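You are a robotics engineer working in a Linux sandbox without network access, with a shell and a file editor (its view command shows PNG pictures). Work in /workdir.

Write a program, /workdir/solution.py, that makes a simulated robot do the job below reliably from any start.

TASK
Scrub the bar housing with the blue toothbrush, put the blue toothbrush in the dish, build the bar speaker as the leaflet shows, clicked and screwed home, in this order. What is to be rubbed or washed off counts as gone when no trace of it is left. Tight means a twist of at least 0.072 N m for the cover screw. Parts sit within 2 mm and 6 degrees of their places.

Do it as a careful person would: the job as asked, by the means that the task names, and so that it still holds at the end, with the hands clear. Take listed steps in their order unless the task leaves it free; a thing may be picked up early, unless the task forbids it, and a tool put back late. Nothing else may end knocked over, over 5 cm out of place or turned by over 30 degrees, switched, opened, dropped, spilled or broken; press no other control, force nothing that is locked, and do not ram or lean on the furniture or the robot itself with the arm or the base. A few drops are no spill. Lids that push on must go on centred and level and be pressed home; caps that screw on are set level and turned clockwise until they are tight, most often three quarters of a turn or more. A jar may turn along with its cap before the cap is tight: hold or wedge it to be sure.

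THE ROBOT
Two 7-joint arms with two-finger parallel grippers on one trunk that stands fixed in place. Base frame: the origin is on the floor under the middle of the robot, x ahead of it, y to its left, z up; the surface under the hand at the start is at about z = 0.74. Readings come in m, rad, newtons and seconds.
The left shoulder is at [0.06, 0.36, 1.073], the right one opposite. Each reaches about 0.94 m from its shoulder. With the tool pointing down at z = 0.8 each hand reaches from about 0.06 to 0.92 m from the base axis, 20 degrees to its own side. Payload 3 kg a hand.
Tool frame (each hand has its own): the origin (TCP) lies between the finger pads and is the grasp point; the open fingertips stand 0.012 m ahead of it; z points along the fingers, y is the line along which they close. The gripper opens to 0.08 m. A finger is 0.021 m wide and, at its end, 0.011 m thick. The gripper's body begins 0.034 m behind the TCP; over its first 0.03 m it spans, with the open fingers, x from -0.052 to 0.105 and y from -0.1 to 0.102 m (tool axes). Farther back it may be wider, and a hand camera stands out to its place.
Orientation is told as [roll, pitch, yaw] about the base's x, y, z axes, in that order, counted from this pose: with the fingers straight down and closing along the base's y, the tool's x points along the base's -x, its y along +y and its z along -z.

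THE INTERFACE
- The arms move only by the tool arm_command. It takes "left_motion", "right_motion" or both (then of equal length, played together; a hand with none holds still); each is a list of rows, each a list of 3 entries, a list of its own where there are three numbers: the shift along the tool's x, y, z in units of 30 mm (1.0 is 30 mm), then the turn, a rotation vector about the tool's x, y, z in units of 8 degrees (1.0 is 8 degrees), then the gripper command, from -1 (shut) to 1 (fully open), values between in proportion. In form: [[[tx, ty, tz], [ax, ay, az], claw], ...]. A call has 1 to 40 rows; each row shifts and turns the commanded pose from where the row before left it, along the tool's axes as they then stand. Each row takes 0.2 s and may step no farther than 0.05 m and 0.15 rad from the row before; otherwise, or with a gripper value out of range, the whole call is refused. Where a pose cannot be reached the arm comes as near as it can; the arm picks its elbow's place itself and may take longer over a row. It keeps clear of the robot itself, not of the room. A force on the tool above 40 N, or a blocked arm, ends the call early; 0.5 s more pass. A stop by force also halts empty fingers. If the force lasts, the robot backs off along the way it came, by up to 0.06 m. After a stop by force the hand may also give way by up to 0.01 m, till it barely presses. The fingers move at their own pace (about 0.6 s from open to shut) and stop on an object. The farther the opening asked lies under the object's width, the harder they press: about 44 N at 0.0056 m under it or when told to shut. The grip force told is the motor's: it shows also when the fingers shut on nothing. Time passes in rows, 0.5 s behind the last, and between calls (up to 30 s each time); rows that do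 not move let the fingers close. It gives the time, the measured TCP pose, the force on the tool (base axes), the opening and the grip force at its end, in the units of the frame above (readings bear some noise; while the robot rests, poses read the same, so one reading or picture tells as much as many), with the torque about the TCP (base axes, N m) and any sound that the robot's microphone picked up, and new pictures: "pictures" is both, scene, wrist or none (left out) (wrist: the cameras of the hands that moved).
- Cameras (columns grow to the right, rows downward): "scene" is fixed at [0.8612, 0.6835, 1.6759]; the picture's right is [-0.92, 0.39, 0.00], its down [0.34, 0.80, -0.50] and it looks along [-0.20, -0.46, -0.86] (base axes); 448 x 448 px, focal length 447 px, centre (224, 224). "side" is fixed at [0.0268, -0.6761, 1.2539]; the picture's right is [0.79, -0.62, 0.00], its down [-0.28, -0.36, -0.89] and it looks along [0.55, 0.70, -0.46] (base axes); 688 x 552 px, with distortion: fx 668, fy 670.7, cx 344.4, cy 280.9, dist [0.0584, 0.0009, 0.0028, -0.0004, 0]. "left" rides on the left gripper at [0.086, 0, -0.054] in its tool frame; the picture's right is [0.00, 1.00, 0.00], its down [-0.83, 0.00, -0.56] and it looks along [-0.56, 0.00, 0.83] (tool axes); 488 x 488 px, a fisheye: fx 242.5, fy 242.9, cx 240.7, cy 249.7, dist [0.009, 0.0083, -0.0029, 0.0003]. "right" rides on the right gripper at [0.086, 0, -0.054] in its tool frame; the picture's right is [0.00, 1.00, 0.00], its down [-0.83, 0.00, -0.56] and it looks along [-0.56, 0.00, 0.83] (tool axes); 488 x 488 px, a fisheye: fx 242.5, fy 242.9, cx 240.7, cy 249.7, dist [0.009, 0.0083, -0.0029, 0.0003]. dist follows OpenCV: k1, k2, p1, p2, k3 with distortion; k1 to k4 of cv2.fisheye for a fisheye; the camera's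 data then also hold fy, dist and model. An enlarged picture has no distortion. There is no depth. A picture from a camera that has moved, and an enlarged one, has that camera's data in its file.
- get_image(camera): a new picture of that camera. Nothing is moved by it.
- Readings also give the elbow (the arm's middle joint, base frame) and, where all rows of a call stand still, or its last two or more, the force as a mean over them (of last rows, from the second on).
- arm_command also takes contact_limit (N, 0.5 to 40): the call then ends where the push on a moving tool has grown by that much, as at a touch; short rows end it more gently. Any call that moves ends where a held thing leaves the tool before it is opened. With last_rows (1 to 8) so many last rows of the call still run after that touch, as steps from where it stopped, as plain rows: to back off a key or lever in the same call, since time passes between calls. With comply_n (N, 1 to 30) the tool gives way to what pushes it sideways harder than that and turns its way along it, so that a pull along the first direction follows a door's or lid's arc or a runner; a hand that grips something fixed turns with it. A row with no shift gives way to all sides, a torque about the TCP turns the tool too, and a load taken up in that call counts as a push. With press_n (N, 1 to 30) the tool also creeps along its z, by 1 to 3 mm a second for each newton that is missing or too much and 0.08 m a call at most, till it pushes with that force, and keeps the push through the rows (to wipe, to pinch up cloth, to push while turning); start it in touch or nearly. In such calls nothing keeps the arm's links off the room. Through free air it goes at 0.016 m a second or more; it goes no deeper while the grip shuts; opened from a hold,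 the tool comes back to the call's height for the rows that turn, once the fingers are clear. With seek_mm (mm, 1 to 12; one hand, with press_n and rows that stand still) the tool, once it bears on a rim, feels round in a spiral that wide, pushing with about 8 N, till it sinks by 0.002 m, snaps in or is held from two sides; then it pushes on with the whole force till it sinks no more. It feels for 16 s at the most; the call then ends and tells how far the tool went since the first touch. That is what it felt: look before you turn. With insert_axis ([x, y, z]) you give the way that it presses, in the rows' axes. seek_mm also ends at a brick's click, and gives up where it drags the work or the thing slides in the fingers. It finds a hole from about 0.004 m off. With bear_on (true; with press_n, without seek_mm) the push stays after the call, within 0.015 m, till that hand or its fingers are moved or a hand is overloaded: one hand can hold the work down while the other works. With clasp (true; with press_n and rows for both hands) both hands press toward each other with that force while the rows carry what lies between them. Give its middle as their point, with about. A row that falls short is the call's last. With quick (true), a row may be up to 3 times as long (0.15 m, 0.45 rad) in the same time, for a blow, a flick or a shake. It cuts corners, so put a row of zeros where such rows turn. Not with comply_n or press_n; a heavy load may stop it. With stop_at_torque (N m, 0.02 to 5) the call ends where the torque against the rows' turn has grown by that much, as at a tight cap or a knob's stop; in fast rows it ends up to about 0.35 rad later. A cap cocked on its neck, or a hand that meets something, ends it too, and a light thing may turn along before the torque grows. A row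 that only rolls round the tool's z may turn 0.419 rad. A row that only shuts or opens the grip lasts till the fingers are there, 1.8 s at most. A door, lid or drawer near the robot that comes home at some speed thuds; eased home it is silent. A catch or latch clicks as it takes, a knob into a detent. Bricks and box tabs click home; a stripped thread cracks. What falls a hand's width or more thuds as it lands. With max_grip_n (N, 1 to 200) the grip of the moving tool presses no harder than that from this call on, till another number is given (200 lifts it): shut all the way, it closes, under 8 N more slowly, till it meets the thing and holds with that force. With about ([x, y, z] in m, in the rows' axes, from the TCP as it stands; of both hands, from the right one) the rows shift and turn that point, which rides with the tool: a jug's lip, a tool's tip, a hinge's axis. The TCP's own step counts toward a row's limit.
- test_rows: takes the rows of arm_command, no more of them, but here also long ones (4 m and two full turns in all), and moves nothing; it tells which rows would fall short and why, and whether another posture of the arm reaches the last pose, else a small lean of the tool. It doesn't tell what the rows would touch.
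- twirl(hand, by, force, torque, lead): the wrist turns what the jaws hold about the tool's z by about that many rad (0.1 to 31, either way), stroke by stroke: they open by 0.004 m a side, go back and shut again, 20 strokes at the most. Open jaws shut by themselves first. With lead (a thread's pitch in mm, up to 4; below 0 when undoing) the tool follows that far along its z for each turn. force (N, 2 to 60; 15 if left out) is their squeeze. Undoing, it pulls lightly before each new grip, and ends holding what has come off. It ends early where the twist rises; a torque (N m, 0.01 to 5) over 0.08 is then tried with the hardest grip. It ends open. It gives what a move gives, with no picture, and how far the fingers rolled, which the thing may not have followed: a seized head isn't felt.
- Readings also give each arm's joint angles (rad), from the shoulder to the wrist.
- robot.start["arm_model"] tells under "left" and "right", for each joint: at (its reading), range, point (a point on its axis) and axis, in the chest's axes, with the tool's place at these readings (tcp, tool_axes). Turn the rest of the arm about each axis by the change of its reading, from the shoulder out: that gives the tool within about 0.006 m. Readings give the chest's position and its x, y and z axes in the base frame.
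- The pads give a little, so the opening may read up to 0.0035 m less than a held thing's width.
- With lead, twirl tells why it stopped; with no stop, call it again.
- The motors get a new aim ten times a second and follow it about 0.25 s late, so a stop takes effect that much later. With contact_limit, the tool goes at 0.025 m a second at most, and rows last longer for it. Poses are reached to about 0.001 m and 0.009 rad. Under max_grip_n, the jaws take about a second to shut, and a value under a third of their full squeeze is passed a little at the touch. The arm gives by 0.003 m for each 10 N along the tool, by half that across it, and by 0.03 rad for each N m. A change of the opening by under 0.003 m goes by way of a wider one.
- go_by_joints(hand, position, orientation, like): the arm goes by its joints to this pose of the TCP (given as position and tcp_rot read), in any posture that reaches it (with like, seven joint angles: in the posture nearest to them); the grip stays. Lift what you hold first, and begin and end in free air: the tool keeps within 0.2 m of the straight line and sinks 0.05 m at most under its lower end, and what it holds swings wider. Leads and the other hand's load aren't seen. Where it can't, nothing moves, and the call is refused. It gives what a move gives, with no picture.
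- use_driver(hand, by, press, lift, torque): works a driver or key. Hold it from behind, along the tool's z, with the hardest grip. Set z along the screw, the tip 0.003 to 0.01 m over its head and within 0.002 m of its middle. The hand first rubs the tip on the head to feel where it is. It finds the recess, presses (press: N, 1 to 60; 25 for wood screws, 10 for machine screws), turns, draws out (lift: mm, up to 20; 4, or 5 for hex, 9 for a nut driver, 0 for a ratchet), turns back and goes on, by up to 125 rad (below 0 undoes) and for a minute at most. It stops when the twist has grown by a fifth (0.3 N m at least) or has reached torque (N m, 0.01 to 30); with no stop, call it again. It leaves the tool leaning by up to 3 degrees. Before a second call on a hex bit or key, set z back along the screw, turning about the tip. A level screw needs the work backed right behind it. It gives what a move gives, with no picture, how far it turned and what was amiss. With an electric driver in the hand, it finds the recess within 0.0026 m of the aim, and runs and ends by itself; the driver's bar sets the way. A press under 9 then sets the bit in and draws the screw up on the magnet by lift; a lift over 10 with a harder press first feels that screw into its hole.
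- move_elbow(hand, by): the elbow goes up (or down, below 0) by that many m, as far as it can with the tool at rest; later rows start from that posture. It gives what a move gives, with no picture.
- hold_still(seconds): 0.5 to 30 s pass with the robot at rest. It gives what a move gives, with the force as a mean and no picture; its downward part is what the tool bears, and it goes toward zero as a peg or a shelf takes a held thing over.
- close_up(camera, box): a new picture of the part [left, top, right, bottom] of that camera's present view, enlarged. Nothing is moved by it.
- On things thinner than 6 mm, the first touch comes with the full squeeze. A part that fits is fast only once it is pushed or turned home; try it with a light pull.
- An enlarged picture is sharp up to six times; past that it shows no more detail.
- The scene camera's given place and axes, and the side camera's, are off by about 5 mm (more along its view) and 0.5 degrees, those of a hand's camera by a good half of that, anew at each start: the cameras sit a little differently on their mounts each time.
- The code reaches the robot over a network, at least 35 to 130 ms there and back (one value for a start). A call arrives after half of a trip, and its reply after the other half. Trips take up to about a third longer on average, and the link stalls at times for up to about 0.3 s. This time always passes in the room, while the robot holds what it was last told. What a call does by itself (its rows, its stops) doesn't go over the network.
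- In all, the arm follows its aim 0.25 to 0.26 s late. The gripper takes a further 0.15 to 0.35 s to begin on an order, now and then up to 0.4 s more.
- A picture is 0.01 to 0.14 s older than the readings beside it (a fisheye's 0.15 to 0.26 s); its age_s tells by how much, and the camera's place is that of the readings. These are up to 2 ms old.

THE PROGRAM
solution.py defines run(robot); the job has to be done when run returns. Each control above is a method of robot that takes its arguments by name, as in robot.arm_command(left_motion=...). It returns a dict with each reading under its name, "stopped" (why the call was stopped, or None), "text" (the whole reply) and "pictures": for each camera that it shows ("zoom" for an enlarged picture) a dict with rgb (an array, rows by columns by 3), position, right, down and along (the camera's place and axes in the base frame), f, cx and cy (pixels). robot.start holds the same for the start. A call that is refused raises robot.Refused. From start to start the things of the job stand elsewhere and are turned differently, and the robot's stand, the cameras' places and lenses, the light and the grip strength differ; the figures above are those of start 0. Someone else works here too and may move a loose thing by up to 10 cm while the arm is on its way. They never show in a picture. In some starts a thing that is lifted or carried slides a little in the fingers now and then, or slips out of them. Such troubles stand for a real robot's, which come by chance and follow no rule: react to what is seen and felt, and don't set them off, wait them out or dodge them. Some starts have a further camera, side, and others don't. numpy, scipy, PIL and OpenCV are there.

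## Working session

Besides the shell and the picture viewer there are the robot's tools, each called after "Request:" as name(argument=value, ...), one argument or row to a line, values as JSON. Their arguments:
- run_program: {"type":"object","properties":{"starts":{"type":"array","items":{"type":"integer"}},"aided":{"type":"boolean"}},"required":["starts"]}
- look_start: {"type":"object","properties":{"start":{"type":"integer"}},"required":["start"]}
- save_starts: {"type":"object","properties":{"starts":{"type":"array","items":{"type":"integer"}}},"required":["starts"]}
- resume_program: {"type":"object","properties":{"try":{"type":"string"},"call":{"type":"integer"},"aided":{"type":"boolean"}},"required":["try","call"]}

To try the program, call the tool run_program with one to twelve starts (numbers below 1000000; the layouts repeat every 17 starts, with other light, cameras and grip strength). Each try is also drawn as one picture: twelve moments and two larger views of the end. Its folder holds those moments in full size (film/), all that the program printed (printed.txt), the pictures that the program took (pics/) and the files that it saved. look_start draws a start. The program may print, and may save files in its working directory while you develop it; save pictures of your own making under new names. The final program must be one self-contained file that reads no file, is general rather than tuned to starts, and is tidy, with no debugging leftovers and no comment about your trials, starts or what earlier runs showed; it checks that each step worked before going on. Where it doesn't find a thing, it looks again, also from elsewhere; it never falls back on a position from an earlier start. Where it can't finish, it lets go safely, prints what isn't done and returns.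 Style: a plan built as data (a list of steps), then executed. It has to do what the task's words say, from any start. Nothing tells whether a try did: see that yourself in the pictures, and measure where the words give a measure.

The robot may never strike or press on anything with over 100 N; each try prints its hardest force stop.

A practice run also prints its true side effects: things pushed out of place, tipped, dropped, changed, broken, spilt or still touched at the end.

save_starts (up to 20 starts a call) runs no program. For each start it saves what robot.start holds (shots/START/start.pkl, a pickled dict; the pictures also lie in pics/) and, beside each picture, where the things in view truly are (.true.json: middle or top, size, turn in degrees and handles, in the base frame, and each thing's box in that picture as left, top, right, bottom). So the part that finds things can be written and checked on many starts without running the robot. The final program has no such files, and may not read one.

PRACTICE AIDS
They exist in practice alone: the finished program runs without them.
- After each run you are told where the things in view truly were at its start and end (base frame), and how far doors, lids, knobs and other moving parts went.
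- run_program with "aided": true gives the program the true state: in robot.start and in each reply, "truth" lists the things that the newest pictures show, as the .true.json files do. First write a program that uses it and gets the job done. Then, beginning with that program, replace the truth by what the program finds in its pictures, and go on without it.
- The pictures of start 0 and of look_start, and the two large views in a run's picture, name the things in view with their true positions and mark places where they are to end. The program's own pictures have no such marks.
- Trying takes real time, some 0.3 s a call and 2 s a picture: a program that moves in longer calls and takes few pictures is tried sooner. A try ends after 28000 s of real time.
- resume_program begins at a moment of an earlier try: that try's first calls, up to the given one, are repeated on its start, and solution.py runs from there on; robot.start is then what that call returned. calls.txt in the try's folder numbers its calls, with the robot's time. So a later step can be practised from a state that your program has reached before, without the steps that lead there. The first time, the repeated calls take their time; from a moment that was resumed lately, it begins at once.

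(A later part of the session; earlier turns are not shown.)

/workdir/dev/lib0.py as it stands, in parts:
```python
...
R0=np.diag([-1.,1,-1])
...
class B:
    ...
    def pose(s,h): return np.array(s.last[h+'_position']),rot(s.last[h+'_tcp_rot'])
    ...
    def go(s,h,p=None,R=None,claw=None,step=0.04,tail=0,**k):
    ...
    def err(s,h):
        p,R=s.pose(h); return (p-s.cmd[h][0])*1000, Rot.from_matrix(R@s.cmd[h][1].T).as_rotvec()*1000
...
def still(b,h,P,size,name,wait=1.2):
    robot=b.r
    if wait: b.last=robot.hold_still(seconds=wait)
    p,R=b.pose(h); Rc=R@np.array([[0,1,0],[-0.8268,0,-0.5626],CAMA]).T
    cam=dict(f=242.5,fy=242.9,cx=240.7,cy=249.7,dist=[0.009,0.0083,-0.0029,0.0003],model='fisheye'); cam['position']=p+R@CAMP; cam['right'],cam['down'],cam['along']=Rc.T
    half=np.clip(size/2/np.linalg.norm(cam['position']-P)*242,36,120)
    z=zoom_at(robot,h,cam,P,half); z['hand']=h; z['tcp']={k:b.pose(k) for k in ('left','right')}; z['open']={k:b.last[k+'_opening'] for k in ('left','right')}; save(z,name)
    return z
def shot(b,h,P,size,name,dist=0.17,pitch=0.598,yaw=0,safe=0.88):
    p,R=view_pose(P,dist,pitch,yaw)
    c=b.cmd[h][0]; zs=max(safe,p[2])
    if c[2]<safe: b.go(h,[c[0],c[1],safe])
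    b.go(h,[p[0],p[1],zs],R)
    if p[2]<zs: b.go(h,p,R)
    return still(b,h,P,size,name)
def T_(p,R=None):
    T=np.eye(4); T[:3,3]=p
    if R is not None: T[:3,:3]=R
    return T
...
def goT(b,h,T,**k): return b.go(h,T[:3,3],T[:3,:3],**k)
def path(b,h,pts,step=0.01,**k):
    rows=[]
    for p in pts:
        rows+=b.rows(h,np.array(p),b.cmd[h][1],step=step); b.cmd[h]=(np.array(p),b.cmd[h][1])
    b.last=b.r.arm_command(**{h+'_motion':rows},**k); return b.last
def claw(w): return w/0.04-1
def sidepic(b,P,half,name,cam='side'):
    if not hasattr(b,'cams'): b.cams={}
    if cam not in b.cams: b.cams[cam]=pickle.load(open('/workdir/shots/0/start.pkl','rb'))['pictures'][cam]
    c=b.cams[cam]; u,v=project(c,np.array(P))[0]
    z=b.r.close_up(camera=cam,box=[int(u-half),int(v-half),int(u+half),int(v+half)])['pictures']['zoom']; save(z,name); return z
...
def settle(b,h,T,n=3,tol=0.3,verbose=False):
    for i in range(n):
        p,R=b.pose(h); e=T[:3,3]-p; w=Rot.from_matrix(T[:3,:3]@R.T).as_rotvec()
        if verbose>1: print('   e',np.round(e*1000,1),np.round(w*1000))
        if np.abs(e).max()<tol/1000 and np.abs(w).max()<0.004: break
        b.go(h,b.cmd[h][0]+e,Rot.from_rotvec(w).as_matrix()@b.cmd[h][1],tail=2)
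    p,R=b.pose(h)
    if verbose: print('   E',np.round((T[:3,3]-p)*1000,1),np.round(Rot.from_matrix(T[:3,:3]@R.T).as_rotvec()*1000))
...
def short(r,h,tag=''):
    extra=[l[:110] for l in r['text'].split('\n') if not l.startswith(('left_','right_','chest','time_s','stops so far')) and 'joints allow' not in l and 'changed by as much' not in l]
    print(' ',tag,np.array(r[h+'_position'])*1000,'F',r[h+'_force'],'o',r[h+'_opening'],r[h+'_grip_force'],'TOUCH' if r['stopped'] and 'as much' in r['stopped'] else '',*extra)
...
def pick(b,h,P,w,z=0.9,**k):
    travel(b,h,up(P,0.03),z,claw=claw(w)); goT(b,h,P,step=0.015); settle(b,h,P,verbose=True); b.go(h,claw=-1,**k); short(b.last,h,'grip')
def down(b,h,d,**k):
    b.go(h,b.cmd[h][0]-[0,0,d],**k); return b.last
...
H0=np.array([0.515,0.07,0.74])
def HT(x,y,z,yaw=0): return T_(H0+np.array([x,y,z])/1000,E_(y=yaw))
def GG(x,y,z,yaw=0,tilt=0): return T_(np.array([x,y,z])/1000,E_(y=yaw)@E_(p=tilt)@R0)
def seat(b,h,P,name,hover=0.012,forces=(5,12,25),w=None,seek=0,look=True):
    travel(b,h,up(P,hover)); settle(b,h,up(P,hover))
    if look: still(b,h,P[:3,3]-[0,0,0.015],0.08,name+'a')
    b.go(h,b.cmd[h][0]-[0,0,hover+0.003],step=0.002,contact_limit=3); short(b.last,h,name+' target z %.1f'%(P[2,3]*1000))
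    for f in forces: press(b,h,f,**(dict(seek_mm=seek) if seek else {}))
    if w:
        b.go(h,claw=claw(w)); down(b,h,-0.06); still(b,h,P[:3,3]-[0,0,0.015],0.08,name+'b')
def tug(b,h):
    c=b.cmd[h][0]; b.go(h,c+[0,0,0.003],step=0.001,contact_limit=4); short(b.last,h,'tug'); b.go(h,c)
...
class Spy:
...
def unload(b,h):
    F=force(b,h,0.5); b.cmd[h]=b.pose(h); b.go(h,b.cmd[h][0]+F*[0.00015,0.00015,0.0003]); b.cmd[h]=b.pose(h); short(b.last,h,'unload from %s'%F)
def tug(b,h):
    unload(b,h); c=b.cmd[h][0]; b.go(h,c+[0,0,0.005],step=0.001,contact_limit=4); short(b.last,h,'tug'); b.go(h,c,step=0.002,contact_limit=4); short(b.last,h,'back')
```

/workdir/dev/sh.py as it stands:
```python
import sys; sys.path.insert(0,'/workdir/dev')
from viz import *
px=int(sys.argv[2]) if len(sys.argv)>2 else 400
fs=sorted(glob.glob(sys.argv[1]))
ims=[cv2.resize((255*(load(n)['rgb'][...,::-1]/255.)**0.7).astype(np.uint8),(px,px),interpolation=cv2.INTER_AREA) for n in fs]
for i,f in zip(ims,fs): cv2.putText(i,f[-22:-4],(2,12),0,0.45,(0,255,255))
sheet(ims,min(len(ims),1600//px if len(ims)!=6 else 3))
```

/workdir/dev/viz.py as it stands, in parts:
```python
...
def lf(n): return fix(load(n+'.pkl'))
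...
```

Request:
resume_program(
  try="024_start0",
  call=292,
  aided=true,
)

```text
start 0: the program ran to its end; ended at 488 s after 39 calls; force stops 1, the hardest at 40 N; side effects: none; picture: runs/025_start0/film.png
truly, at the start (base frame, m): blue toothbrush middle [0.76, 0.229, 0.758], turned -90.0 degrees; bar housing middle [0.515, 0.07, 0.764], turned -90.0 degrees; bar dish top [0.775, -0.015, 0.744], turned -90.0 degrees; bar cover middle [0.659, 0.106, 0.754], turned -90.0 degrees; driver gasket middle [0.484, 0.463, 0.752], turned -92.0 degrees; bar driver middle [0.666, 0.408, 0.753], turned 30.0 degrees; bass tube middle [0.628, 0.512, 0.755], turned -124.0 degrees; driver gasket middle [0.48, 0.369, 0.752], turned -90.0 degrees; bar driver middle [0.724, 0.572, 0.753], turned 50.0 degrees; bass tube middle [0.783, 0.385, 0.755], turned 30.0 degrees; bar battery middle [0.553, -0.242, 0.749], turned -18.0 degrees; main board middle [0.446, -0.249, 0.754], turned 166.0 degrees; driver clamp middle [0.423, 0.151, 0.751], turned -94.0 degrees; rubber foot middle [0.526, -0.362, 0.747], turned -3.0 degrees; driver clamp middle [0.887, 0.376, 0.751], turned -130.0 degrees; rubber foot middle [0.481, -0.375, 0.747], turned -113.0 degrees
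truly, at the end (base frame, m): blue toothbrush middle [0.76, 0.229, 0.758], turned -90.0 degrees; bar housing middle [0.514, 0.069, 0.764], turned -90.0 degrees; bar dish top [0.775, -0.015, 0.744], turned -90.0 degrees; bar cover middle [0.514, 0.069, 0.785], turned -90.0 degrees; driver gasket middle [0.515, -0.049, 0.755], turned -93.0 degrees; bar driver middle [0.515, 0.187, 0.771], turned -89.0 degrees; bass tube middle [0.514, 0.25, 0.768], turned -124.0 degrees; driver gasket middle [0.514, 0.188, 0.755], turned -89.0 degrees; bar driver middle [0.514, -0.049, 0.771], turned -90.0 degrees; bass tube middle [0.513, -0.112, 0.768], turned 30.0 degrees; bar battery middle [0.515, 0.126, 0.762], turned -90.0 degrees; main board middle [0.514, 0.069, 0.773], turned -90.0 degrees; driver clamp middle [0.514, 0.187, 0.782], turned -90.0 degrees; rubber foot middle [0.526, -0.362, 0.747], turned -3.0 degrees; driver clamp middle [0.514, -0.049, 0.782], turned 90.0 degrees; rubber foot middle [0.481, -0.375, 0.747], turned -113.0 degrees
   E [ 0.  -0.2 -0.9] [-2. -0. -4.]
  grip [659.5 106.  765. ] F [0.1, -0.4, 1.4] o 0.0559 43.9 
[ 0.  -1.6 -1.5] [-0.01, 0.02, -0.03]
H [0.514 0.069 0.74 ]
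   E [ 0.2 -0.2 -0.3] [-2. -0. -2.]
  target z 799.8 [513.4  69.1 797. ] F [0.3, -0.2, -0.4] o 0.0556 44.4 
  press5 [513.6  69.4 796.1] F [-0.7, 0.8, 3.6] o 0.0556 44.1 
  press10 [513.6  69.3 796.1] F [1.4, 1.0, 7.4] o 0.0556 43.6 
  press20 [513.7  69.3 796. ] F [-3.1, 5.0, 19.4] o 0.0556 44.4 
  press30 [513.8  69.2 795.9] F [-7.5, 6.9, 31.8] o 0.0554 44.3 
STOP stopped in row 1 (left hand): the force on the tool passed its limit at 40 N (the readings are from after the stop); the commanded pose is now the measured one
  unload from [-7.1  6.4 31.6] [513.5  69.3 795.7] F [-1.0, -0.3, 1.2] o 0.0557 43.3  stopped in row 1 (left hand): the force on the tool passed its limit at 40 N (the readings are from after the 
  unload from [ 1.5  0.2 -1.4] [513.6  69.3 795.7] F [0.3, -1.1, 0.2] o 0.0554 43.3 
  tug [513.4  69.4 800.1] F [0.5, 0.1, -1.1] o 0.0554 43.1 
  back [514.3  69.  795.4] F [0.4, -0.3, -1.5] o 0.0554 43.4
```

```bash
cd /workdir/runs/025_start0; python3 ../../dev/sh.py '*.pkl' 400; tail -1 calls.txt
```

```text
331 487.6 s close_up
```

View /tmp/a.png

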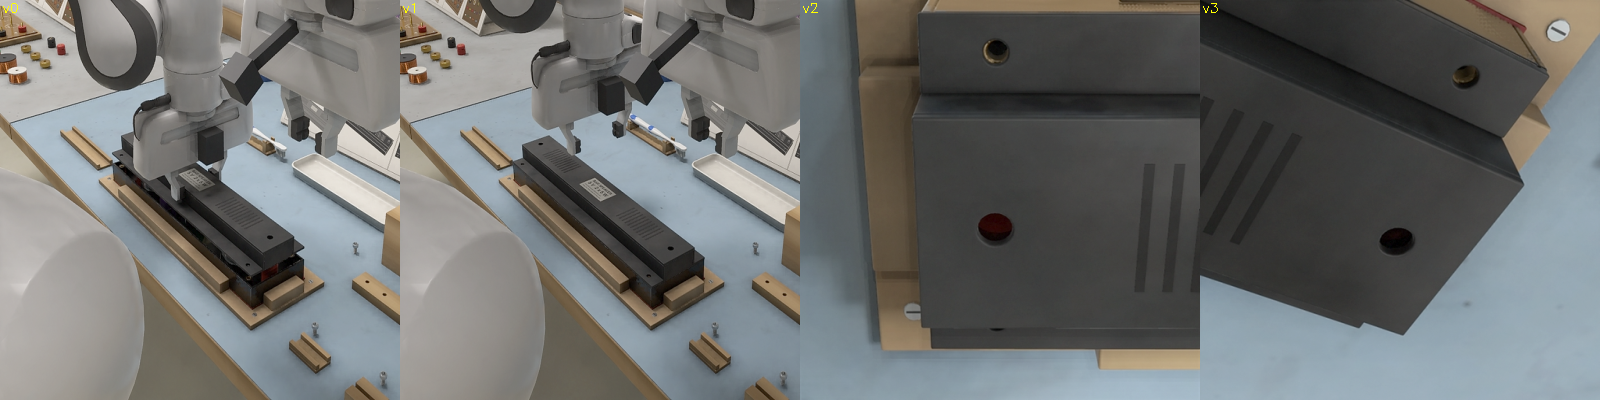

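```bash
cd /workdir; cat > solution.py <<'E'
import sys, os
sys.path.insert(0,'/workdir/dev')
from lib0 import *
def run(robot):
    b=B(Spy(robot)); L,Rt='left','right'
    for k,p in enumerate([(.531,-.409),(.520,-.314),(.509,-.21),(.675,-.13)]):
        shot(b,Rt,np.array([*p,0.7537]),0.06,f's{k}',pitch=0.3,dist=0.2 if k<3 else 0.3,safe=0.9 if k<3 else 1.0)
    for k,p in enumerate([(0.4819,-0.3744),(0.526,-0.362)]):
        G=GG(0,0,18)
        pick(b,Rt,T_([*p,0.74])@G,0.026)
        y=(-181,181)[k]; H0[:2]=[0.5138,0.0692]
        seat(b,Rt,HT(0,y,53.4)@G,f'f{k}',hover=0.008,forces=(5,10,20)); tug(b,Rt)
        b.go(Rt,claw=claw(0.028)); down(b,Rt,-0.06); still(b,Rt,H0+[0,y/1000,0.06],0.1,f'f{k}b')
E
```

```text
(no output)
```

Request:
resume_program(
  try="025_start0",
  call=331,
)

```text
start 0: the program crashed; ended at 514 s after 21 calls; force stops 1, the hardest at 40 N; side effects: none; picture: runs/026_start0/film.png
truly, at the start (base frame, m): blue toothbrush middle [0.76, 0.229, 0.758], turned -90.0 degrees; bar housing middle [0.515, 0.07, 0.764], turned -90.0 degrees; bar dish top [0.775, -0.015, 0.744], turned -90.0 degrees; bar cover middle [0.659, 0.106, 0.754], turned -90.0 degrees; driver gasket middle [0.484, 0.463, 0.752], turned -92.0 degrees; bar driver middle [0.666, 0.408, 0.753], turned 30.0 degrees; bass tube middle [0.628, 0.512, 0.755], turned -124.0 degrees; driver gasket middle [0.48, 0.369, 0.752], turned -90.0 degrees; bar driver middle [0.724, 0.572, 0.753], turned 50.0 degrees; bass tube middle [0.783, 0.385, 0.755], turned 30.0 degrees; bar battery middle [0.553, -0.242, 0.749], turned -18.0 degrees; main board middle [0.446, -0.249, 0.754], turned 166.0 degrees; driver clamp middle [0.423, 0.151, 0.751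], turned -94.0 degrees; rubber foot middle [0.526, -0.362, 0.747], turned -3.0 degrees; driver clamp middle [0.887, 0.376, 0.751], turned -130.0 degrees; rubber foot middle [0.481, -0.375, 0.747], turned -113.0 degrees
truly, at the end (base frame, m): blue toothbrush middle [0.76, 0.229, 0.758], turned -90.0 degrees; bar housing middle [0.514, 0.069, 0.764], turned -90.0 degrees; bar dish top [0.775, -0.015, 0.744], turned -90.0 degrees; bar cover middle [0.514, 0.069, 0.785], turned -90.0 degrees; driver gasket middle [0.515, -0.049, 0.755], turned -93.0 degrees; bar driver middle [0.515, 0.187, 0.771], turned -89.0 degrees; bass tube middle [0.514, 0.25, 0.768], turned -124.0 degrees; driver gasket middle [0.514, 0.188, 0.755], turned -89.0 degrees; bar driver middle [0.514, -0.049, 0.771], turned -90.0 degrees; bass tube middle [0.513, -0.112, 0.768], turned 30.0 degrees; bar battery middle [0.515, 0.126, 0.762], turned -90.0 degrees; main board middle [0.514, 0.069, 0.773], turned -90.0 degrees; driver clamp middle [0.514, 0.187, 0.782], turned -90.0 degrees; rubber foot middle [0.526, -0.362, 0.747], turned -3.0 degrees; driver clamp middle [0.514, -0.049, 0.782], turned 90.0 degrees; rubber foot middle [0.481, -0.375, 0.747], turned -113.0 degrees
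Traceback (most recent call last):
  File "solution.py", line 10, in run
    pick(b,Rt,T_([*p,0.74])@G,0.026)
    ~~~~^^^^^^^^^^^^^^^^^^^^^^^^^^^^
  File "/workdir/dev/lib0.py", line 124, in pick
    travel(b,h,up(P,0.03),z,claw=claw(w)); goT(b,h,P,step=0.015); settle(b,h,P,verbose=True); b.go(h,claw=-1,**k); short(b.last,h,'grip')
    ~~~~~~^^^^^^^^^^^^^^^^^^^^^^^^^^^^^^^
  File "/workdir/dev/lib0.py", line 150, in travel
    assert np.linalg.norm(b.pose(h)[0]-e)<0.01, b.last['text']
           ^^^^^^^^^^^^^^^^^^^^^^^^^^^^^^^^^^^
AssertionError: time_s: 514.0
left_position: [0.5002, 0.4005, 0.9476]
left_tcp_rot: [-0.007, 0.0, 0.001]
left_force: [1.4, -0.1, 0.0]
left_torque: [0.01, 0.05, -0.02]
left_opening: 0.0697
left_grip_force: 0.0
left_joint angles: [0.003, -0.119, -0.098, 2.564, -0.007, 0.696, -0.086]
left_elbow: [0.1043, 0.3683, 1.3955]
right_position: [0.475, -0.3632, 0.9376]
right_tcp_rot: [-0.058, -0.007, -0.001]
right_force: [0.0, -0.4, -0.1]
right_torque: [-0.01, 0.02, -0.01]
right_opening: 0.0266
right_grip_force: 0.0
right_joint angles: [0.206, -0.178, -0.209, 2.66, -0.154, 0.653, 0.126]
right_elbow: [0.0861, -0.3718, 1.3962]
right joints allow a turn about the tool's z of: [1.92, -3.84]
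chest position: [0.0002, 0.0001, 1.073]
chest axes: [[1.0, -0.0001, -0.0002], [0.0001, 1.0, -0.0001], [0.0002, 0.0001, 1.0]]
stops so far: 2, the hardest at 40 N
```

```bash
cd /workdir/runs/026_start0; python3 ../../dev/sh.py '*.pkl' 400; tail -1 calls.txt
```

```text
352 514.0 s arm_command
```

View /tmp/a.png

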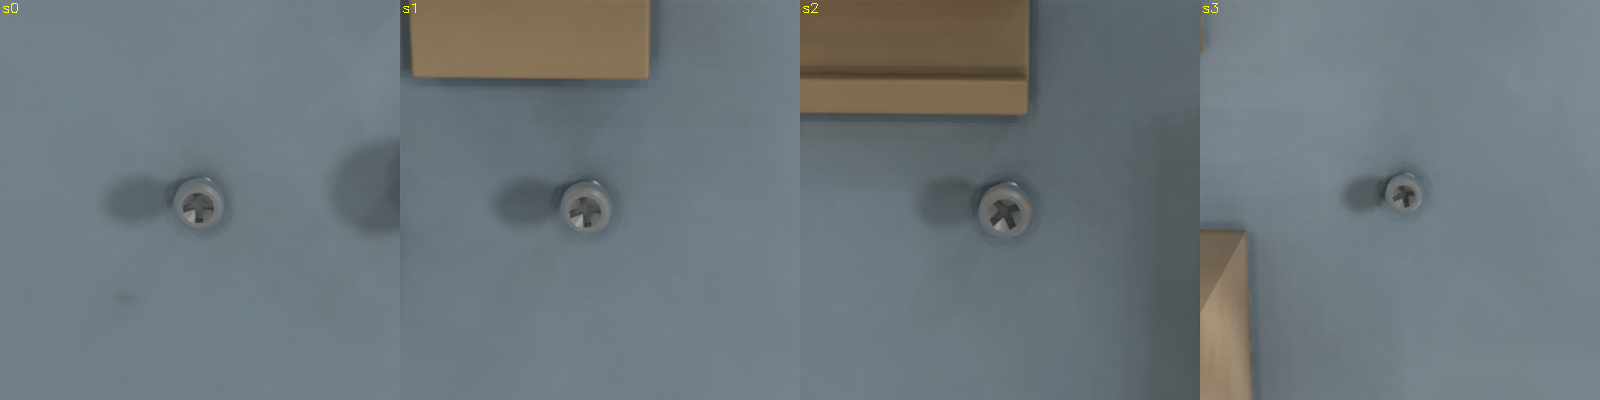

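```bash
cd /workdir/runs/026_start0; head -3 printed.txt | cut -c1-300; tail -22 calls.txt | tr '\n' ';'; python3 - <<'E'
import sys; sys.path.insert(0,'/workdir/dev')
from meas import *
for k,p in enumerate([(.531,-.409),(.520,-.314),(.509,-.21),(.675,-.13)]):
    pic=lf(f's{k}'); uv={0:(198,207),1:(185,213),2:(204,214),3:(205,196)}[k]
    print(onz(pic,np.array(uv)*488/400,0.7537)*1000, pic['tcp']['right'][0])
E
```

```text
Traceback (most recent call last):
331 488.1 s close_up;332 488.9 s arm_command;333 493.5 s arm_command;334 495.0 s arm_command;335 496.8 s hold_still;336 496.9 s close_up;337 497.7 s arm_command;338 498.9 s arm_command;339 499.6 s arm_command;340 501.4 s hold_still;341 501.5 s close_up;342 502.3 s arm_command;343 503.5 s arm_command;344 504.3 s arm_command;345 506.0 s hold_still;346 506.1 s close_up;347 507.7 s arm_command;348 509.1 s arm_command;349 510.0 s arm_command;350 511.8 s hold_still;351 511.8 s close_up;352 514.0 s arm_command;[[ 530.1976 -408.5856  753.7   ]] [ 0.533  -0.4009  0.9069]
[[ 520.6878 -315.3347  753.7   ]] [ 0.5214 -0.306   0.9019]
[[ 510.132  -208.2992  753.7   ]] [ 0.512  -0.2025  0.897 ]
[[ 671.9817 -128.0665  753.7   ]] [ 0.6487 -0.1166  0.9868]
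```

```bash
cd /workdir; cat >> dev/lib0.py <<'E'
def resync(b,h,T):
    for i in range(3): b.cmd[h]=b.pose(h); goT(b,h,T,tail=2)
    print('resync',b.err(h))
E
cat > solution.py <<'E'
import sys, os
sys.path.insert(0,'/workdir/dev')
from lib0 import *
def run(robot):
    b=B(Spy(robot)); L,Rt='left','right'
    resync(b,Rt,T_([0.48,-0.37,0.92],R0))
    H0[:2]=[0.5138,0.0692]
    for k,p in enumerate([(0.4819,-0.3744),(0.526,-0.362)]):
        G=GG(0,0,18)
        pick(b,Rt,T_([*p,0.74])@G,0.026)
        y=(-181,181)[k]
        seat(b,Rt,HT(0,y,53.4)@G,f'f{k}',hover=0.008,forces=(5,10,20)); tug(b,Rt)
        b.go(Rt,claw=claw(0.028)); down(b,Rt,-0.06); still(b,Rt,H0+[0,y/1000,0.06],0.1,f'f{k}b')
    for k,(p,q) in enumerate([((.5302,-.4086),(-38.5,-181)),((.5207,-.3153),(38.5,-181))]):
        G=GG(3.5*np.sign(q[0]),0,21)
        pick(b,Rt,T_([*p,0.74])@G,0.02,max_grip_n=20)
        seat(b,Rt,HT(*q,34.5)@G,f's{k}',hover=0.006,forces=(3,)); unload(b,Rt)
        b.go(Rt,claw=claw(0.016)); down(b,Rt,-0.06); still(b,Rt,H0+[q[0]/1000,q[1]/1000,0.04],0.05,f's{k}b')
E
```

```text
(no output)
```

Request:
resume_program(
  try="026_start0",
  call=352,
)

```text
start 0: the program crashed; ended at 570 s after 40 calls; force stops 1, the hardest at 58 N; side effects: bar foot0 is still touched; picture: runs/027_start0/film.png
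truly, at the start (base frame, m): blue toothbrush middle [0.76, 0.229, 0.758], turned -90.0 degrees; bar housing middle [0.515, 0.07, 0.764], turned -90.0 degrees; bar dish top [0.775, -0.015, 0.744], turned -90.0 degrees; bar cover middle [0.659, 0.106, 0.754], turned -90.0 degrees; driver gasket middle [0.484, 0.463, 0.752], turned -92.0 degrees; bar driver middle [0.666, 0.408, 0.753], turned 30.0 degrees; bass tube middle [0.628, 0.512, 0.755], turned -124.0 degrees; driver gasket middle [0.48, 0.369, 0.752], turned -90.0 degrees; bar driver middle [0.724, 0.572, 0.753], turned 50.0 degrees; bass tube middle [0.783, 0.385, 0.755], turned 30.0 degrees; bar battery middle [0.553, -0.242, 0.749], turned -18.0 degrees; main board middle [0.446, -0.249, 0.754], turned 166.0 degrees; driver clamp middle [0.423, 0.151, 0.751], turned -94.0 degrees; rubber foot middle [0.526, -0.362, 0.747], turned -3.0 degrees; driver clamp middle [0.887, 0.376, 0.751], turned -130.0 degrees; rubber foot middle [0.481, -0.375, 0.747], turned -113.0 degrees
truly, at the end (base frame, m): blue toothbrush middle [0.76, 0.229, 0.758], turned -90.0 degrees; bar housing middle [0.514, 0.069, 0.764], turned -90.0 degrees; bar dish top [0.775, -0.015, 0.744], turned -90.0 degrees; bar cover middle [0.514, 0.069, 0.785], turned -90.0 degrees; bass tube middle [0.514, 0.25, 0.768], turned -124.0 degrees; rubber foot middle [0.519, 0.216, 0.887], turned -3.0 degrees; rubber foot middle [0.513, -0.112, 0.802], turned -114.0 degrees; cover screw middle [0.52, -0.316, 0.747], turned 9.0 degrees; cover screw middle [0.53, -0.409, 0.747], turned 94.0 degrees; cover screw middle [0.509, -0.209, 0.747], turned 122.0 degrees; cover screw middle [0.671, -0.129, 0.747], turned -163.0 degrees; dish middle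 [0.775, -0.015, 0.748], turned -90.0 degrees; medium coil middle [0.495, 0.82, 0.751], turned -90.0 degrees
truly, parts that move: way bar (green end pushed in: it drives in; red: o slides from -5 (shut) to 5 (open) mm: 5 at the start, 5 to 5 on the way, 5 at the end; electric cross screwdriver shaft turns from 0 (shut) to 360 (open) degrees: 0 at the start, 0 to 0 on the way, 0 at the end
, 0.4] o 0.0163 44.9 TOUCH
  press5 [ 514.6 -111.7  810.5] F [-1.9, -1.2, 4.6] o 0.0163 43.8 
  press10 [ 515.  -111.5  810.4] F [-2.7, -2.5, 9.8] o 0.0163 43.8 
  press20 [ 515.1 -111.4  810.4] F [-6.5, -3.7, 19.8] o 0.0163 43.8 
  unload from [-5.7 -3.  19.9] [ 514.5 -111.8  810.5] F [1.6, 0.4, 4.5] o 0.0163 44.3 
  tug [ 513.8 -112.1  812.3] F [0.6, 0.0, -0.1] o 0.0163 44.2 
  back [ 513.8 -111.7  810.5] F [-0.9, -0.4, 0.3] o 0.0163 43.6 TOUCH
   E [-0.8 -0.1  0.6] [2. 7. 0.]
  grip [ 526.8 -361.8  757.4] F [-0.2, 0.4, -0.2] o 0.0162 43.7 
STOP stopped in row 16 (left hand): the force on the tool passed its limit at 58 N (the readings are from after the stop) (hand on the other arm); the commanded pose is now the measured one
Traceback (most recent call last):
  File "solution.py", line 12, in run
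    seat(b,Rt,HT(0,y,53.4)@G,f'f{k}',hover=0.008,forces=(5,10,20)); tug(b,Rt)
    ~~~~^^^^^^^^^^^^^^^^^^^^^^^^^^^^^^^^^^^^^^^^^^^^^^^^^^^^^^^^^^
  File "/workdir/dev/lib0.py", line 134, in seat
    travel(b,h,up(P,hover)); settle(b,h,up(P,hover))
    ~~~~~~^^^^^^^^^^^^^^^^^
  File "/workdir/dev/lib0.py", line 150, in travel
    assert np.linalg.norm(b.pose(h)[0]-e)<0.01, b.last['text']
           ^^^^^^^^^^^^^^^^^^^^^^^^^^^^^^^^^^^
AssertionError: time_s: 570.0
left_position: [0.5012, 0.4198, 0.9491]
left_tcp_rot: [-0.049, -0.005, 0.044]
left_force: [-0.1, 2.5, -1.1]
left_torque: [-0.22, 0.01, -0.05]
left_opening: 0.0692
left_grip_force: 0.1
left_joint angles: [-0.012, -0.115, -0.131, 2.553, 0.051, 0.703, -0.136]
left_elbow: [0.1018, 0.3721, 1.3959]
right_position: [0.5185, 0.2177, 0.8965]
right_tcp_rot: [0.063, -0.002, -0.004]
right_force: [-0.7, 3.0, -0.4]
right_torque: [-0.2, -0.05, 0.0]
right_opening: 0.0162
right_grip_force: 44.1
right_joint angles: [0.323, 0.932, 0.798, 1.398, -0.677, 1.04, 1.225]
right_elbow: [0.3167, -0.2114, 1.2126]
right joints allow a turn about the tool's z of: [1.222, -5.061]
chest position: [0.0003, 0.0019, 1.0729]
chest axes: [[1.0, 0.0005, -0.0003], [-0.0005, 1.0, -0.0016], [0.0003, 0.0016, 1.0]]
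stops so far: 3, the hardest at 58 N
stopped in row 16 (left hand): the force on the tool passed its limit at 58 N (the readings are from after the stop) (hand on the other arm); the commanded pose is now the measured one
```

```bash
cd /workdir/runs/027_start0; python3 ../../dev/sh.py '*.pkl' 400; tail -1 calls.txt; head -12 printed.txt
```

```text
392 570.0 s arm_command
resync (array([ 0.4, -0.1, -0.1]), array([2.9755, 7.0105, 6.9895]))
   E [-0.2 -0.1  0.7] [ 5. -2. -3.]
  grip [ 482.1 -374.3  757.4] F [-0.8, -0.7, 0.1] o 0.0163 44.3 
  f0 target z 811.4 [ 514.1 -111.9  813.2] F [-0.3, -0.6, 0.4] o 0.0163 44.9 TOUCH
  press5 [ 514.6 -111.7  810.5] F [-1.9, -1.2, 4.6] o 0.0163 43.8 
  press10 [ 515.  -111.5  810.4] F [-2.7, -2.5, 9.8] o 0.0163 43.8 
  press20 [ 515.1 -111.4  810.4] F [-6.5, -3.7, 19.8] o 0.0163 43.8 
  unload from [-5.7 -3.  19.9] [ 514.5 -111.8  810.5] F [1.6, 0.4, 4.5] o 0.0163 44.3 
  tug [ 513.8 -112.1  812.3] F [0.6, 0.0, -0.1] o 0.0163 44.2 
  back [ 513.8 -111.7  810.5] F [-0.9, -0.4, 0.3] o 0.0163 43.6 TOUCH
   E [-0.8 -0.1  0.6] [2. 7. 0.]
  grip [ 526.8 -361.8  757.4] F [-0.2, 0.4, -0.2] o 0.0162 43.7 
```

View /tmp/a.png

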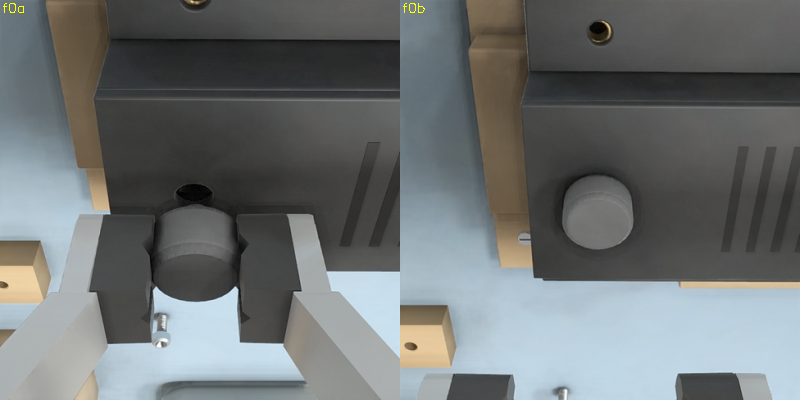

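```bash
cd /workdir; cat > solution.py <<'E'
import sys, os
sys.path.insert(0,'/workdir/dev')
from lib0 import *
def run(robot):
    b=B(Spy(robot)); L,Rt='left','right'
    b.go(L,[0.35,0.65,1.05],R0)
    H0[:2]=[0.5138,0.0692]
    G=GG(0,0,18); y=181
    seat(b,Rt,HT(0,y,53.4)@G,f'f1',hover=0.008,forces=(5,10)); unload(b,Rt)
    b.go(Rt,claw=claw(0.028)); down(b,Rt,-0.06); still(b,Rt,H0+[0,y/1000,0.06],0.1,f'f1b')
    for k,(p,q) in enumerate([((.5302,-.4086),(-38.5,-181)),((.5207,-.3153),(38.5,-181))]):
        G=GG(3.5*np.sign(q[0]),0,21)
        pick(b,Rt,T_([*p,0.74])@G,0.02,max_grip_n=20)
        seat(b,Rt,HT(*q,34.5)@G,f's{k}',hover=0.006,forces=(3,)); unload(b,Rt)
        b.go(Rt,claw=claw(0.016)); down(b,Rt,-0.06); still(b,Rt,H0+[q[0]/1000,q[1]/1000,0.04],0.05,f's{k}b')
E
```

```text
(no output)
```

Request:
resume_program(
  try="027_start0",
  call=390,
)

```text
start 0: the program ran to its end; ended at 657 s after 66 calls; force stops 0; side effects: none; picture: runs/028_start0/film.png
truly, at the start (base frame, m): blue toothbrush middle [0.76, 0.229, 0.758], turned -90.0 degrees; bar housing middle [0.515, 0.07, 0.764], turned -90.0 degrees; bar dish top [0.775, -0.015, 0.744], turned -90.0 degrees; bar cover middle [0.659, 0.106, 0.754], turned -90.0 degrees; driver gasket middle [0.484, 0.463, 0.752], turned -92.0 degrees; bar driver middle [0.666, 0.408, 0.753], turned 30.0 degrees; bass tube middle [0.628, 0.512, 0.755], turned -124.0 degrees; driver gasket middle [0.48, 0.369, 0.752], turned -90.0 degrees; bar driver middle [0.724, 0.572, 0.753], turned 50.0 degrees; bass tube middle [0.783, 0.385, 0.755], turned 30.0 degrees; bar battery middle [0.553, -0.242, 0.749], turned -18.0 degrees; main board middle [0.446, -0.249, 0.754],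 turned 166.0 degrees; driver clamp middle [0.423, 0.151, 0.751], turned -94.0 degrees; rubber foot middle [0.526, -0.362, 0.747], turned -3.0 degrees; driver clamp middle [0.887, 0.376, 0.751], turned -130.0 degrees; rubber foot middle [0.481, -0.375, 0.747], turned -113.0 degrees
truly, at the end (base frame, m): blue toothbrush middle [0.76, 0.229, 0.758], turned -90.0 degrees; bar housing middle [0.514, 0.069, 0.764], turned -90.0 degrees; bar dish top [0.775, -0.015, 0.744], turned -90.0 degrees; bar cover middle [0.514, 0.068, 0.785], turned -90.0 degrees; rubber foot middle [0.514, 0.249, 0.801], turned -2.0 degrees; rubber foot middle [0.513, -0.113, 0.801], turned -113.0 degrees; cover screw middle [0.552, -0.112, 0.78], turned 10.0 degrees; cover screw middle [0.475, -0.112, 0.78], turned 95.0 degrees; cover screw middle [0.509, -0.209, 0.747], turned 122.0 degrees; cover screw middle [0.671, -0.129, 0.747], turned -163.0 degrees; way bar (green end pushed in: it drives in; red: o middle [0.714, -0.223, 0.848], slid to 0.005 (shut -0.005, open 0.005); electric cross screwdriver middle [0.719, -0.223, 0.899], turned -90.0 degrees; electric cross screwdriver shaft middle [0.72, -0.223, 0.795], turned to 0.0 degrees (shut 0.0, open 360.0); cross screwdriver middle [0.72, -0.306, 0.841], turned -90.0 degrees; dish middle [0.775, -0.015, 0.748], turned -90.0 degrees; medium coil middle [0.495, 0.82, 0.751], turned -90.0 degrees
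truly, parts that move: way bar (green end pushed in: it drives in; red: o slides from -5 (shut) to 5 (open) mm: 5 at the start, 5 to 5 on the way, 5 at the end; electric cross screwdriver shaft turns from 0 (shut) to 360 (open) degrees: 0 at the start, 0 to 0 on the way, 0 at the end
  f1 target z 811.4 [513.7 249.8 816.9] F [-0.3, -0.8, 0.5] o 0.0162 43.6 TOUCH
  press5 [514.1 250.2 816.8] F [-1.3, -0.3, 3.2] o 0.0162 43.6 
   SOUND heard: snap
  press10 [514.6 250.6 811.4] F [-2.8, -3.0, 10.6] o 0.0162 44.1  heard: snap
  unload from [-2.4 -2.9 10.7] [514.1 250.  811.4] F [-0.5, -1.4, 4.7] o 0.0162 44.3 
   E [0.3 0.5 0.2] [-2.  8. -0.]
  grip [ 527.1 -409.3  760.9] F [0.6, 0.1, 0.1] o 0.0078 32.2 
  s0 target z 795.5 [ 472.6 -112.3  793.8] F [0.3, -0.4, 0.4] o 0.0077 32.2 TOUCH
  press3 [ 472.6 -112.2  793.8] F [-0.8, 0.0, 3.1] o 0.0077 31.8 
  unload from [-0.1 -0.5  2. ] [ 472.6 -112.2  793.8] F [0.9, 0.9, -0.2] o 0.0077 31.3 
   E [ 0.1  0.2 -0.1] [-4. -2. -2.]
  grip [ 524.  -315.4  761.2] F [0.3, -0.5, 0.1] o 0.0077 28.9 
  s1 target z 795.5 [ 556.  -112.3  794. ] F [0.0, -0.9, -0.1] o 0.0079 29.1 TOUCH
  press3 [ 556.  -112.3  794. ] F [-0.4, -0.4, 3.0] o 0.0079 29.7 
  unload from [-0.7 -0.7  2.5] [ 556.  -112.3  794. ] F [-0.7, 0.4, 0.3] o 0.0079 29.4
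```

```bash
cd /workdir/runs/028_start0; python3 ../../dev/sh.py '*.pkl' 400; tail -1 calls.txt
```

```text
456 656.5 s close_up
```

View /tmp/a.png

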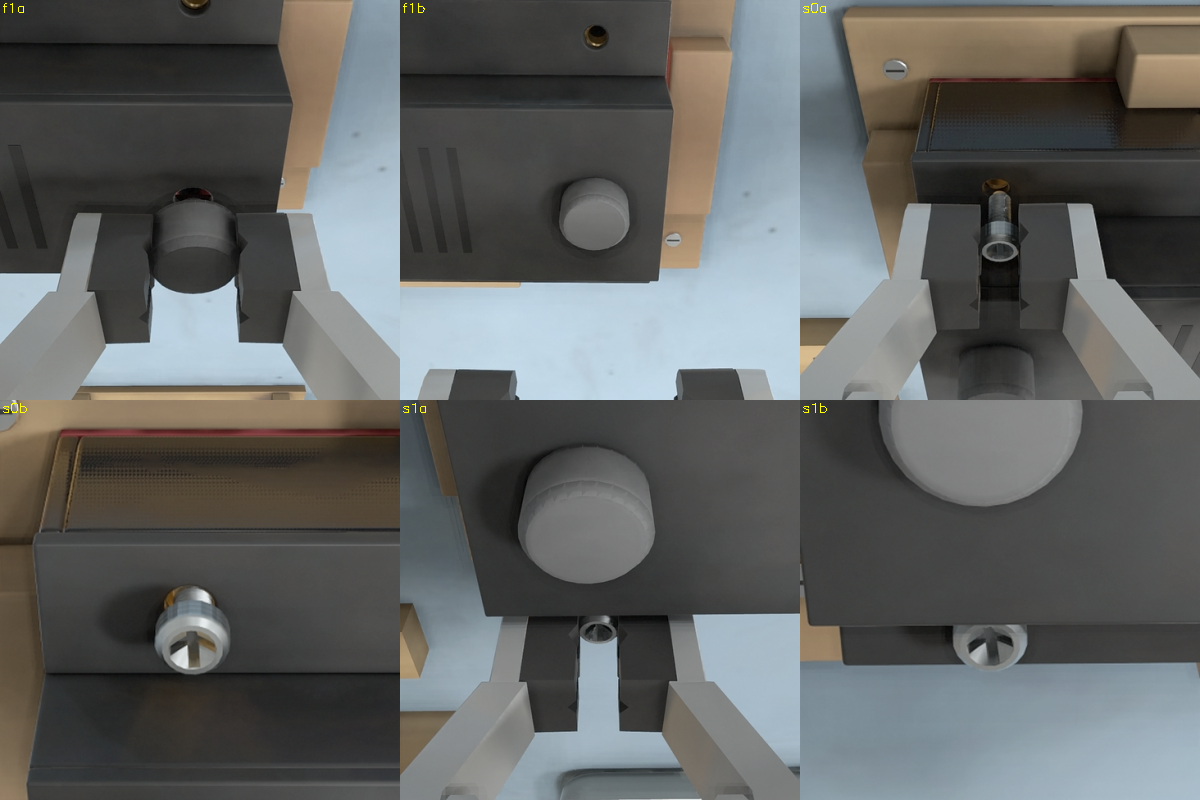

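```bash
cd /workdir
cat > solution.py <<'E'
import sys, os
sys.path.insert(0,'/workdir/dev')
from lib0 import *
def run(robot):
    b=B(Spy(robot)); L,Rt='left','right'
    b.claw[Rt]=1
    b.go(Rt,[0.55,-0.2,1.05])
    t=robot.get_image(camera='right')['truth']
    for x in (t['things'] if isinstance(t,dict) else t): print(x)
    G=GG(0,0,0)
    P=T_([0.7185,-0.223,0.945],R0)
    b.go(Rt,P[:3,3]+[0,0,0.08]); still(b,Rt,[0.72,-0.223,0.95],0.1,'a0')
    goT(b,Rt,P,step=0.005,contact_limit=4); settle(b,Rt,P,verbose=True); still(b,Rt,[0.72,-0.223,0.90],0.15,'a1')
    b.go(Rt,claw=-1,max_grip_n=200); short(b.last,Rt,'grip')
    b.go(Rt,P[:3,3]+[0,0,0.1],step=0.01); short(b.last,Rt,'up')
    b.go(Rt,[0.55,-0.22,1.05]); short(b.last,Rt,'up')
    still(b,Rt,b.pose(Rt)[0]-[0,0,0.12],0.15,'a2')
    sidepic(b,b.pose(Rt)[0]-[0,0,0.09],130,'a3')
    t=robot.get_image(camera='side')['truth']
    for x in (t['things'] if isinstance(t,dict) else t): 
        if 'electric' in x['name']: print(x)
E
```

```text
(no output)
```

Request:
resume_program(
  try="028_start0",
  call=456,
  aided=true,
)

```text
start 0: the program ran to its end; ended at 676 s after 18 calls; force stops 0; side effects: bar tools power is still touched; picture: runs/029_start0/film.png
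truly, at the start (base frame, m): blue toothbrush middle [0.76, 0.229, 0.758], turned -90.0 degrees; bar housing middle [0.515, 0.07, 0.764], turned -90.0 degrees; bar dish top [0.775, -0.015, 0.744], turned -90.0 degrees; bar cover middle [0.659, 0.106, 0.754], turned -90.0 degrees; driver gasket middle [0.484, 0.463, 0.752], turned -92.0 degrees; bar driver middle [0.666, 0.408, 0.753], turned 30.0 degrees; bass tube middle [0.628, 0.512, 0.755], turned -124.0 degrees; driver gasket middle [0.48, 0.369, 0.752], turned -90.0 degrees; bar driver middle [0.724, 0.572, 0.753], turned 50.0 degrees; bass tube middle [0.783, 0.385, 0.755], turned 30.0 degrees; bar battery middle [0.553, -0.242, 0.749], turned -18.0 degrees; main board middle [0.446, -0.249, 0.754], turned 166.0 degrees; driver clamp middle [0.423, 0.151, 0.751], turned -94.0 degrees; rubber foot middle [0.526, -0.362, 0.747], turned -3.0 degrees; driver clamp middle [0.887, 0.376, 0.751], turned -130.0 degrees; rubber foot middle [0.481, -0.375, 0.747], turned -113.0 degrees
truly, at the end (base frame, m): blue toothbrush middle [0.76, 0.229, 0.758], turned -90.0 degrees; bar housing middle [0.514, 0.069, 0.764], turned -90.0 degrees; bar dish top [0.775, -0.015, 0.744], turned -90.0 degrees; bar cover middle [0.514, 0.069, 0.785], turned -90.0 degrees; rubber foot middle [0.514, 0.25, 0.801], turned -3.0 degrees; rubber foot middle [0.513, -0.112, 0.801], turned -113.0 degrees; cover screw middle [0.475, -0.112, 0.78], turned 94.0 degrees; cover screw middle [0.509, -0.209, 0.747], turned 122.0 degrees; cover screw middle [0.671, -0.129, 0.747], turned -163.0 degrees; electric cross screwdriver middle [0.549, -0.219, 1.001], turned -90.0 degrees; way bar (green end pushed in: it drives in; red: o middle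 [0.545, -0.219, 0.951], slid to 0.005 (shut -0.005, open 0.005); electric cross screwdriver shaft middle [0.55, -0.219, 0.897], turned to 0.0 degrees (shut 0.0, open 360.0); cross screwdriver middle [0.72, -0.306, 0.841], turned -90.0 degrees; medium coil middle [0.495, 0.82, 0.751], turned -90.0 degrees; large coil middle [0.495, 0.905, 0.753], turned -90.0 degrees; dish middle [0.775, -0.015, 0.748], turned -90.0 degrees
truly, parts that move: electric cross screwdriver shaft turns from 0 (shut) to 360 (open) degrees: 0 at the start, 0 to 0 on the way, 0 at the end; way bar (green end pushed in: it drives in; red: o slides from -5 (shut) to 5 (open) mm: 5 at the start, 5 to 5 on the way, 5 at the end
0.785], 'size': [0.4, 0.096, 0.028], 'yaw': -90.0, 'tilt': 0, 'foot_top_z': [0.771, 0.798]}
{'name': 'rubber foot', 'centre': [0.514, 0.25, 0.801], 'size': [0.018, 0.018, 0.015], 'yaw': -3.0, 'tilt': 0, 'foot_top_z': [0.793, 0.808]}
{'name': 'rubber foot', 'centre': [0.513, -0.112, 0.801], 'size': [0.018, 0.018, 0.015], 'yaw': -113.0, 'tilt': 0, 'foot_top_z': [0.793, 0.808]}
{'name': 'cover screw', 'centre': [0.552, -0.112, 0.78], 'size': [0.009, 0.009, 0.014], 'yaw': 9.0, 'tilt': 0, 'foot_top_z': [0.773, 0.787]}
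{'name': 'cover screw', 'centre': [0.475, -0.112, 0.78], 'size': [0.009, 0.009, 0.014], 'yaw': 94.0, 'tilt': 0, 'foot_top_z': [0.773, 0.787]}
{'name': 'cover screw', 'centre': [0.509, -0.209, 0.747], 'size': [0.009, 0.009, 0.014], 'yaw': 122.0, 'tilt': 0, 'foot_top_z': [0.74, 0.754]}
{'name': 'cover screw', 'centre': [0.671, -0.129, 0.747], 'size': [0.009, 0.009, 0.014], 'yaw': -163.0, 'tilt': 0, 'foot_top_z': [0.74, 0.754]}
{'name': 'electric cross screwdriver', 'centre': [0.719, -0.223, 0.899], 'size': [0.042, 0.042, 0.134], 'yaw': -90.0, 'tilt': 0, 'foot_top_z': [0.832, 0.966]}
{'name': 'way bar (green end pushed in: it drives in; red: o', 'centre': [0.714, -0.223, 0.848], 'moves': 'slides', 'axis': [-1.0, 0.0, -0.01], 'now': 0.005, 'shut_open': [-0.005, 0.005]}
{'name': 'cross screwdriver', 'centre': [0.72, -0.306, 0.841], 'size': [0.032, 0.028, 0.19], 'yaw': -90.0, 'tilt': 1, 'foot_top_z': [0.746, 0.936]}
{'name': 'electric cross screwdriver shaft', 'centre': [0.72, -0.223, 0.795], 'moves': 'turns', 'axis': [-0.01, 0.0, 1.0], 'pivot': [0.72, -0.223, 0.746], 'now': 0.0, 'shut_open': [0.0, 360.0]}
{'name': 'medium coil', 'centre': [0.495, 0.82, 0.751], 'size': [0.044, 0.044, 0.022], 'yaw': -90.0, 'tilt': 0, 'foot_top_z': [0.74, 0.762]}
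{'name': 'large coil', 'centre': [0.495, 0.905, 0.753], 'size': [0.056, 0.056, 0.026], 'yaw': -90.0, 'tilt': 0, 'foot_top_z': [0.74, 0.766]}
   E [-0.5 -0.3 -1. ] [-2. -4. -3.]
  grip [ 719.  -222.6  946.1] F [-1.6, -0.2, 0.9] o 0.0419 43.1 
  up [ 718.5 -221.4 1045.3] F [-0.8, 0.3, -3.0] o 0.0419 44.1 
  up [ 548.9 -219.4 1047.5] F [0.7, -0.1, -3.3] o 0.0419 43.5 
{'name': 'electric cross screwdriver', 'centre': [0.549, -0.219, 1.001], 'size': [0.042, 0.042, 0.134], 'yaw': -90.0, 'tilt': 1, 'foot_top_z': [0.934, 1.068]}
{'name': 'electric cross screwdriver shaft', 'centre': [0.55, -0.219, 0.897], 'moves': 'turns', 'axis': [-0.01, 0.0, 1.0], 'pivot': [0.551, -0.219, 0.848], 'now': 0.0, 'shut_open': [0.0, 360.0]}
```

```bash
cd /workdir/runs/029_start0; cp ../011_start0/tool_s.pkl ../011_start0/tool_s2.pkl ../011_start0/tool_t.pkl ../011_start0/tool_t2.pkl .; python3 ../../dev/sh.py '*.pkl' 400; tail -1 calls.txt; grep -E "screwdriver|way bar|'dish|cover screw" printed.txt | cut -c1-330 | head -12
```

```text
474 676.3 s get_image
{'name': 'cover screw', 'centre': [0.552, -0.112, 0.78], 'size': [0.009, 0.009, 0.014], 'yaw': 9.0, 'tilt': 0, 'foot_top_z': [0.773, 0.787]}
{'name': 'cover screw', 'centre': [0.475, -0.112, 0.78], 'size': [0.009, 0.009, 0.014], 'yaw': 94.0, 'tilt': 0, 'foot_top_z': [0.773, 0.787]}
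{'name': 'cover screw', 'centre': [0.509, -0.209, 0.747], 'size': [0.009, 0.009, 0.014], 'yaw': 122.0, 'tilt': 0, 'foot_top_z': [0.74, 0.754]}
{'name': 'cover screw', 'centre': [0.671, -0.129, 0.747], 'size': [0.009, 0.009, 0.014], 'yaw': -163.0, 'tilt': 0, 'foot_top_z': [0.74, 0.754]}
{'name': 'electric cross screwdriver', 'centre': [0.719, -0.223, 0.899], 'size': [0.042, 0.042, 0.134], 'yaw': -90.0, 'tilt': 0, 'foot_top_z': [0.832, 0.966]}
{'name': 'way bar (green end pushed in: it drives in; red: o', 'centre': [0.714, -0.223, 0.848], 'moves': 'slides', 'axis': [-1.0, 0.0, -0.01], 'now': 0.005, 'shut_open': [-0.005, 0.005]}
{'name': 'cross screwdriver', 'centre': [0.72, -0.306, 0.841], 'size': [0.032, 0.028, 0.19], 'yaw': -90.0, 'tilt': 1, 'foot_top_z': [0.746, 0.936]}
{'name': 'electric cross screwdriver shaft', 'centre': [0.72, -0.223, 0.795], 'moves': 'turns', 'axis': [-0.01, 0.0, 1.0], 'pivot': [0.72, -0.223, 0.746], 'now': 0.0, 'shut_open': [0.0, 360.0]}
{'name': 'electric cross screwdriver', 'centre': [0.549, -0.219, 1.001], 'size': [0.042, 0.042, 0.134], 'yaw': -90.0, 'tilt': 1, 'foot_top_z': [0.934, 1.068]}
{'name': 'electric cross screwdriver shaft', 'centre': [0.55, -0.219, 0.897], 'moves': 'turns', 'axis': [-0.01, 0.0, 1.0], 'pivot': [0.551, -0.219, 0.848], 'now': 0.0, 'shut_open': [0.0, 360.0]}
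```

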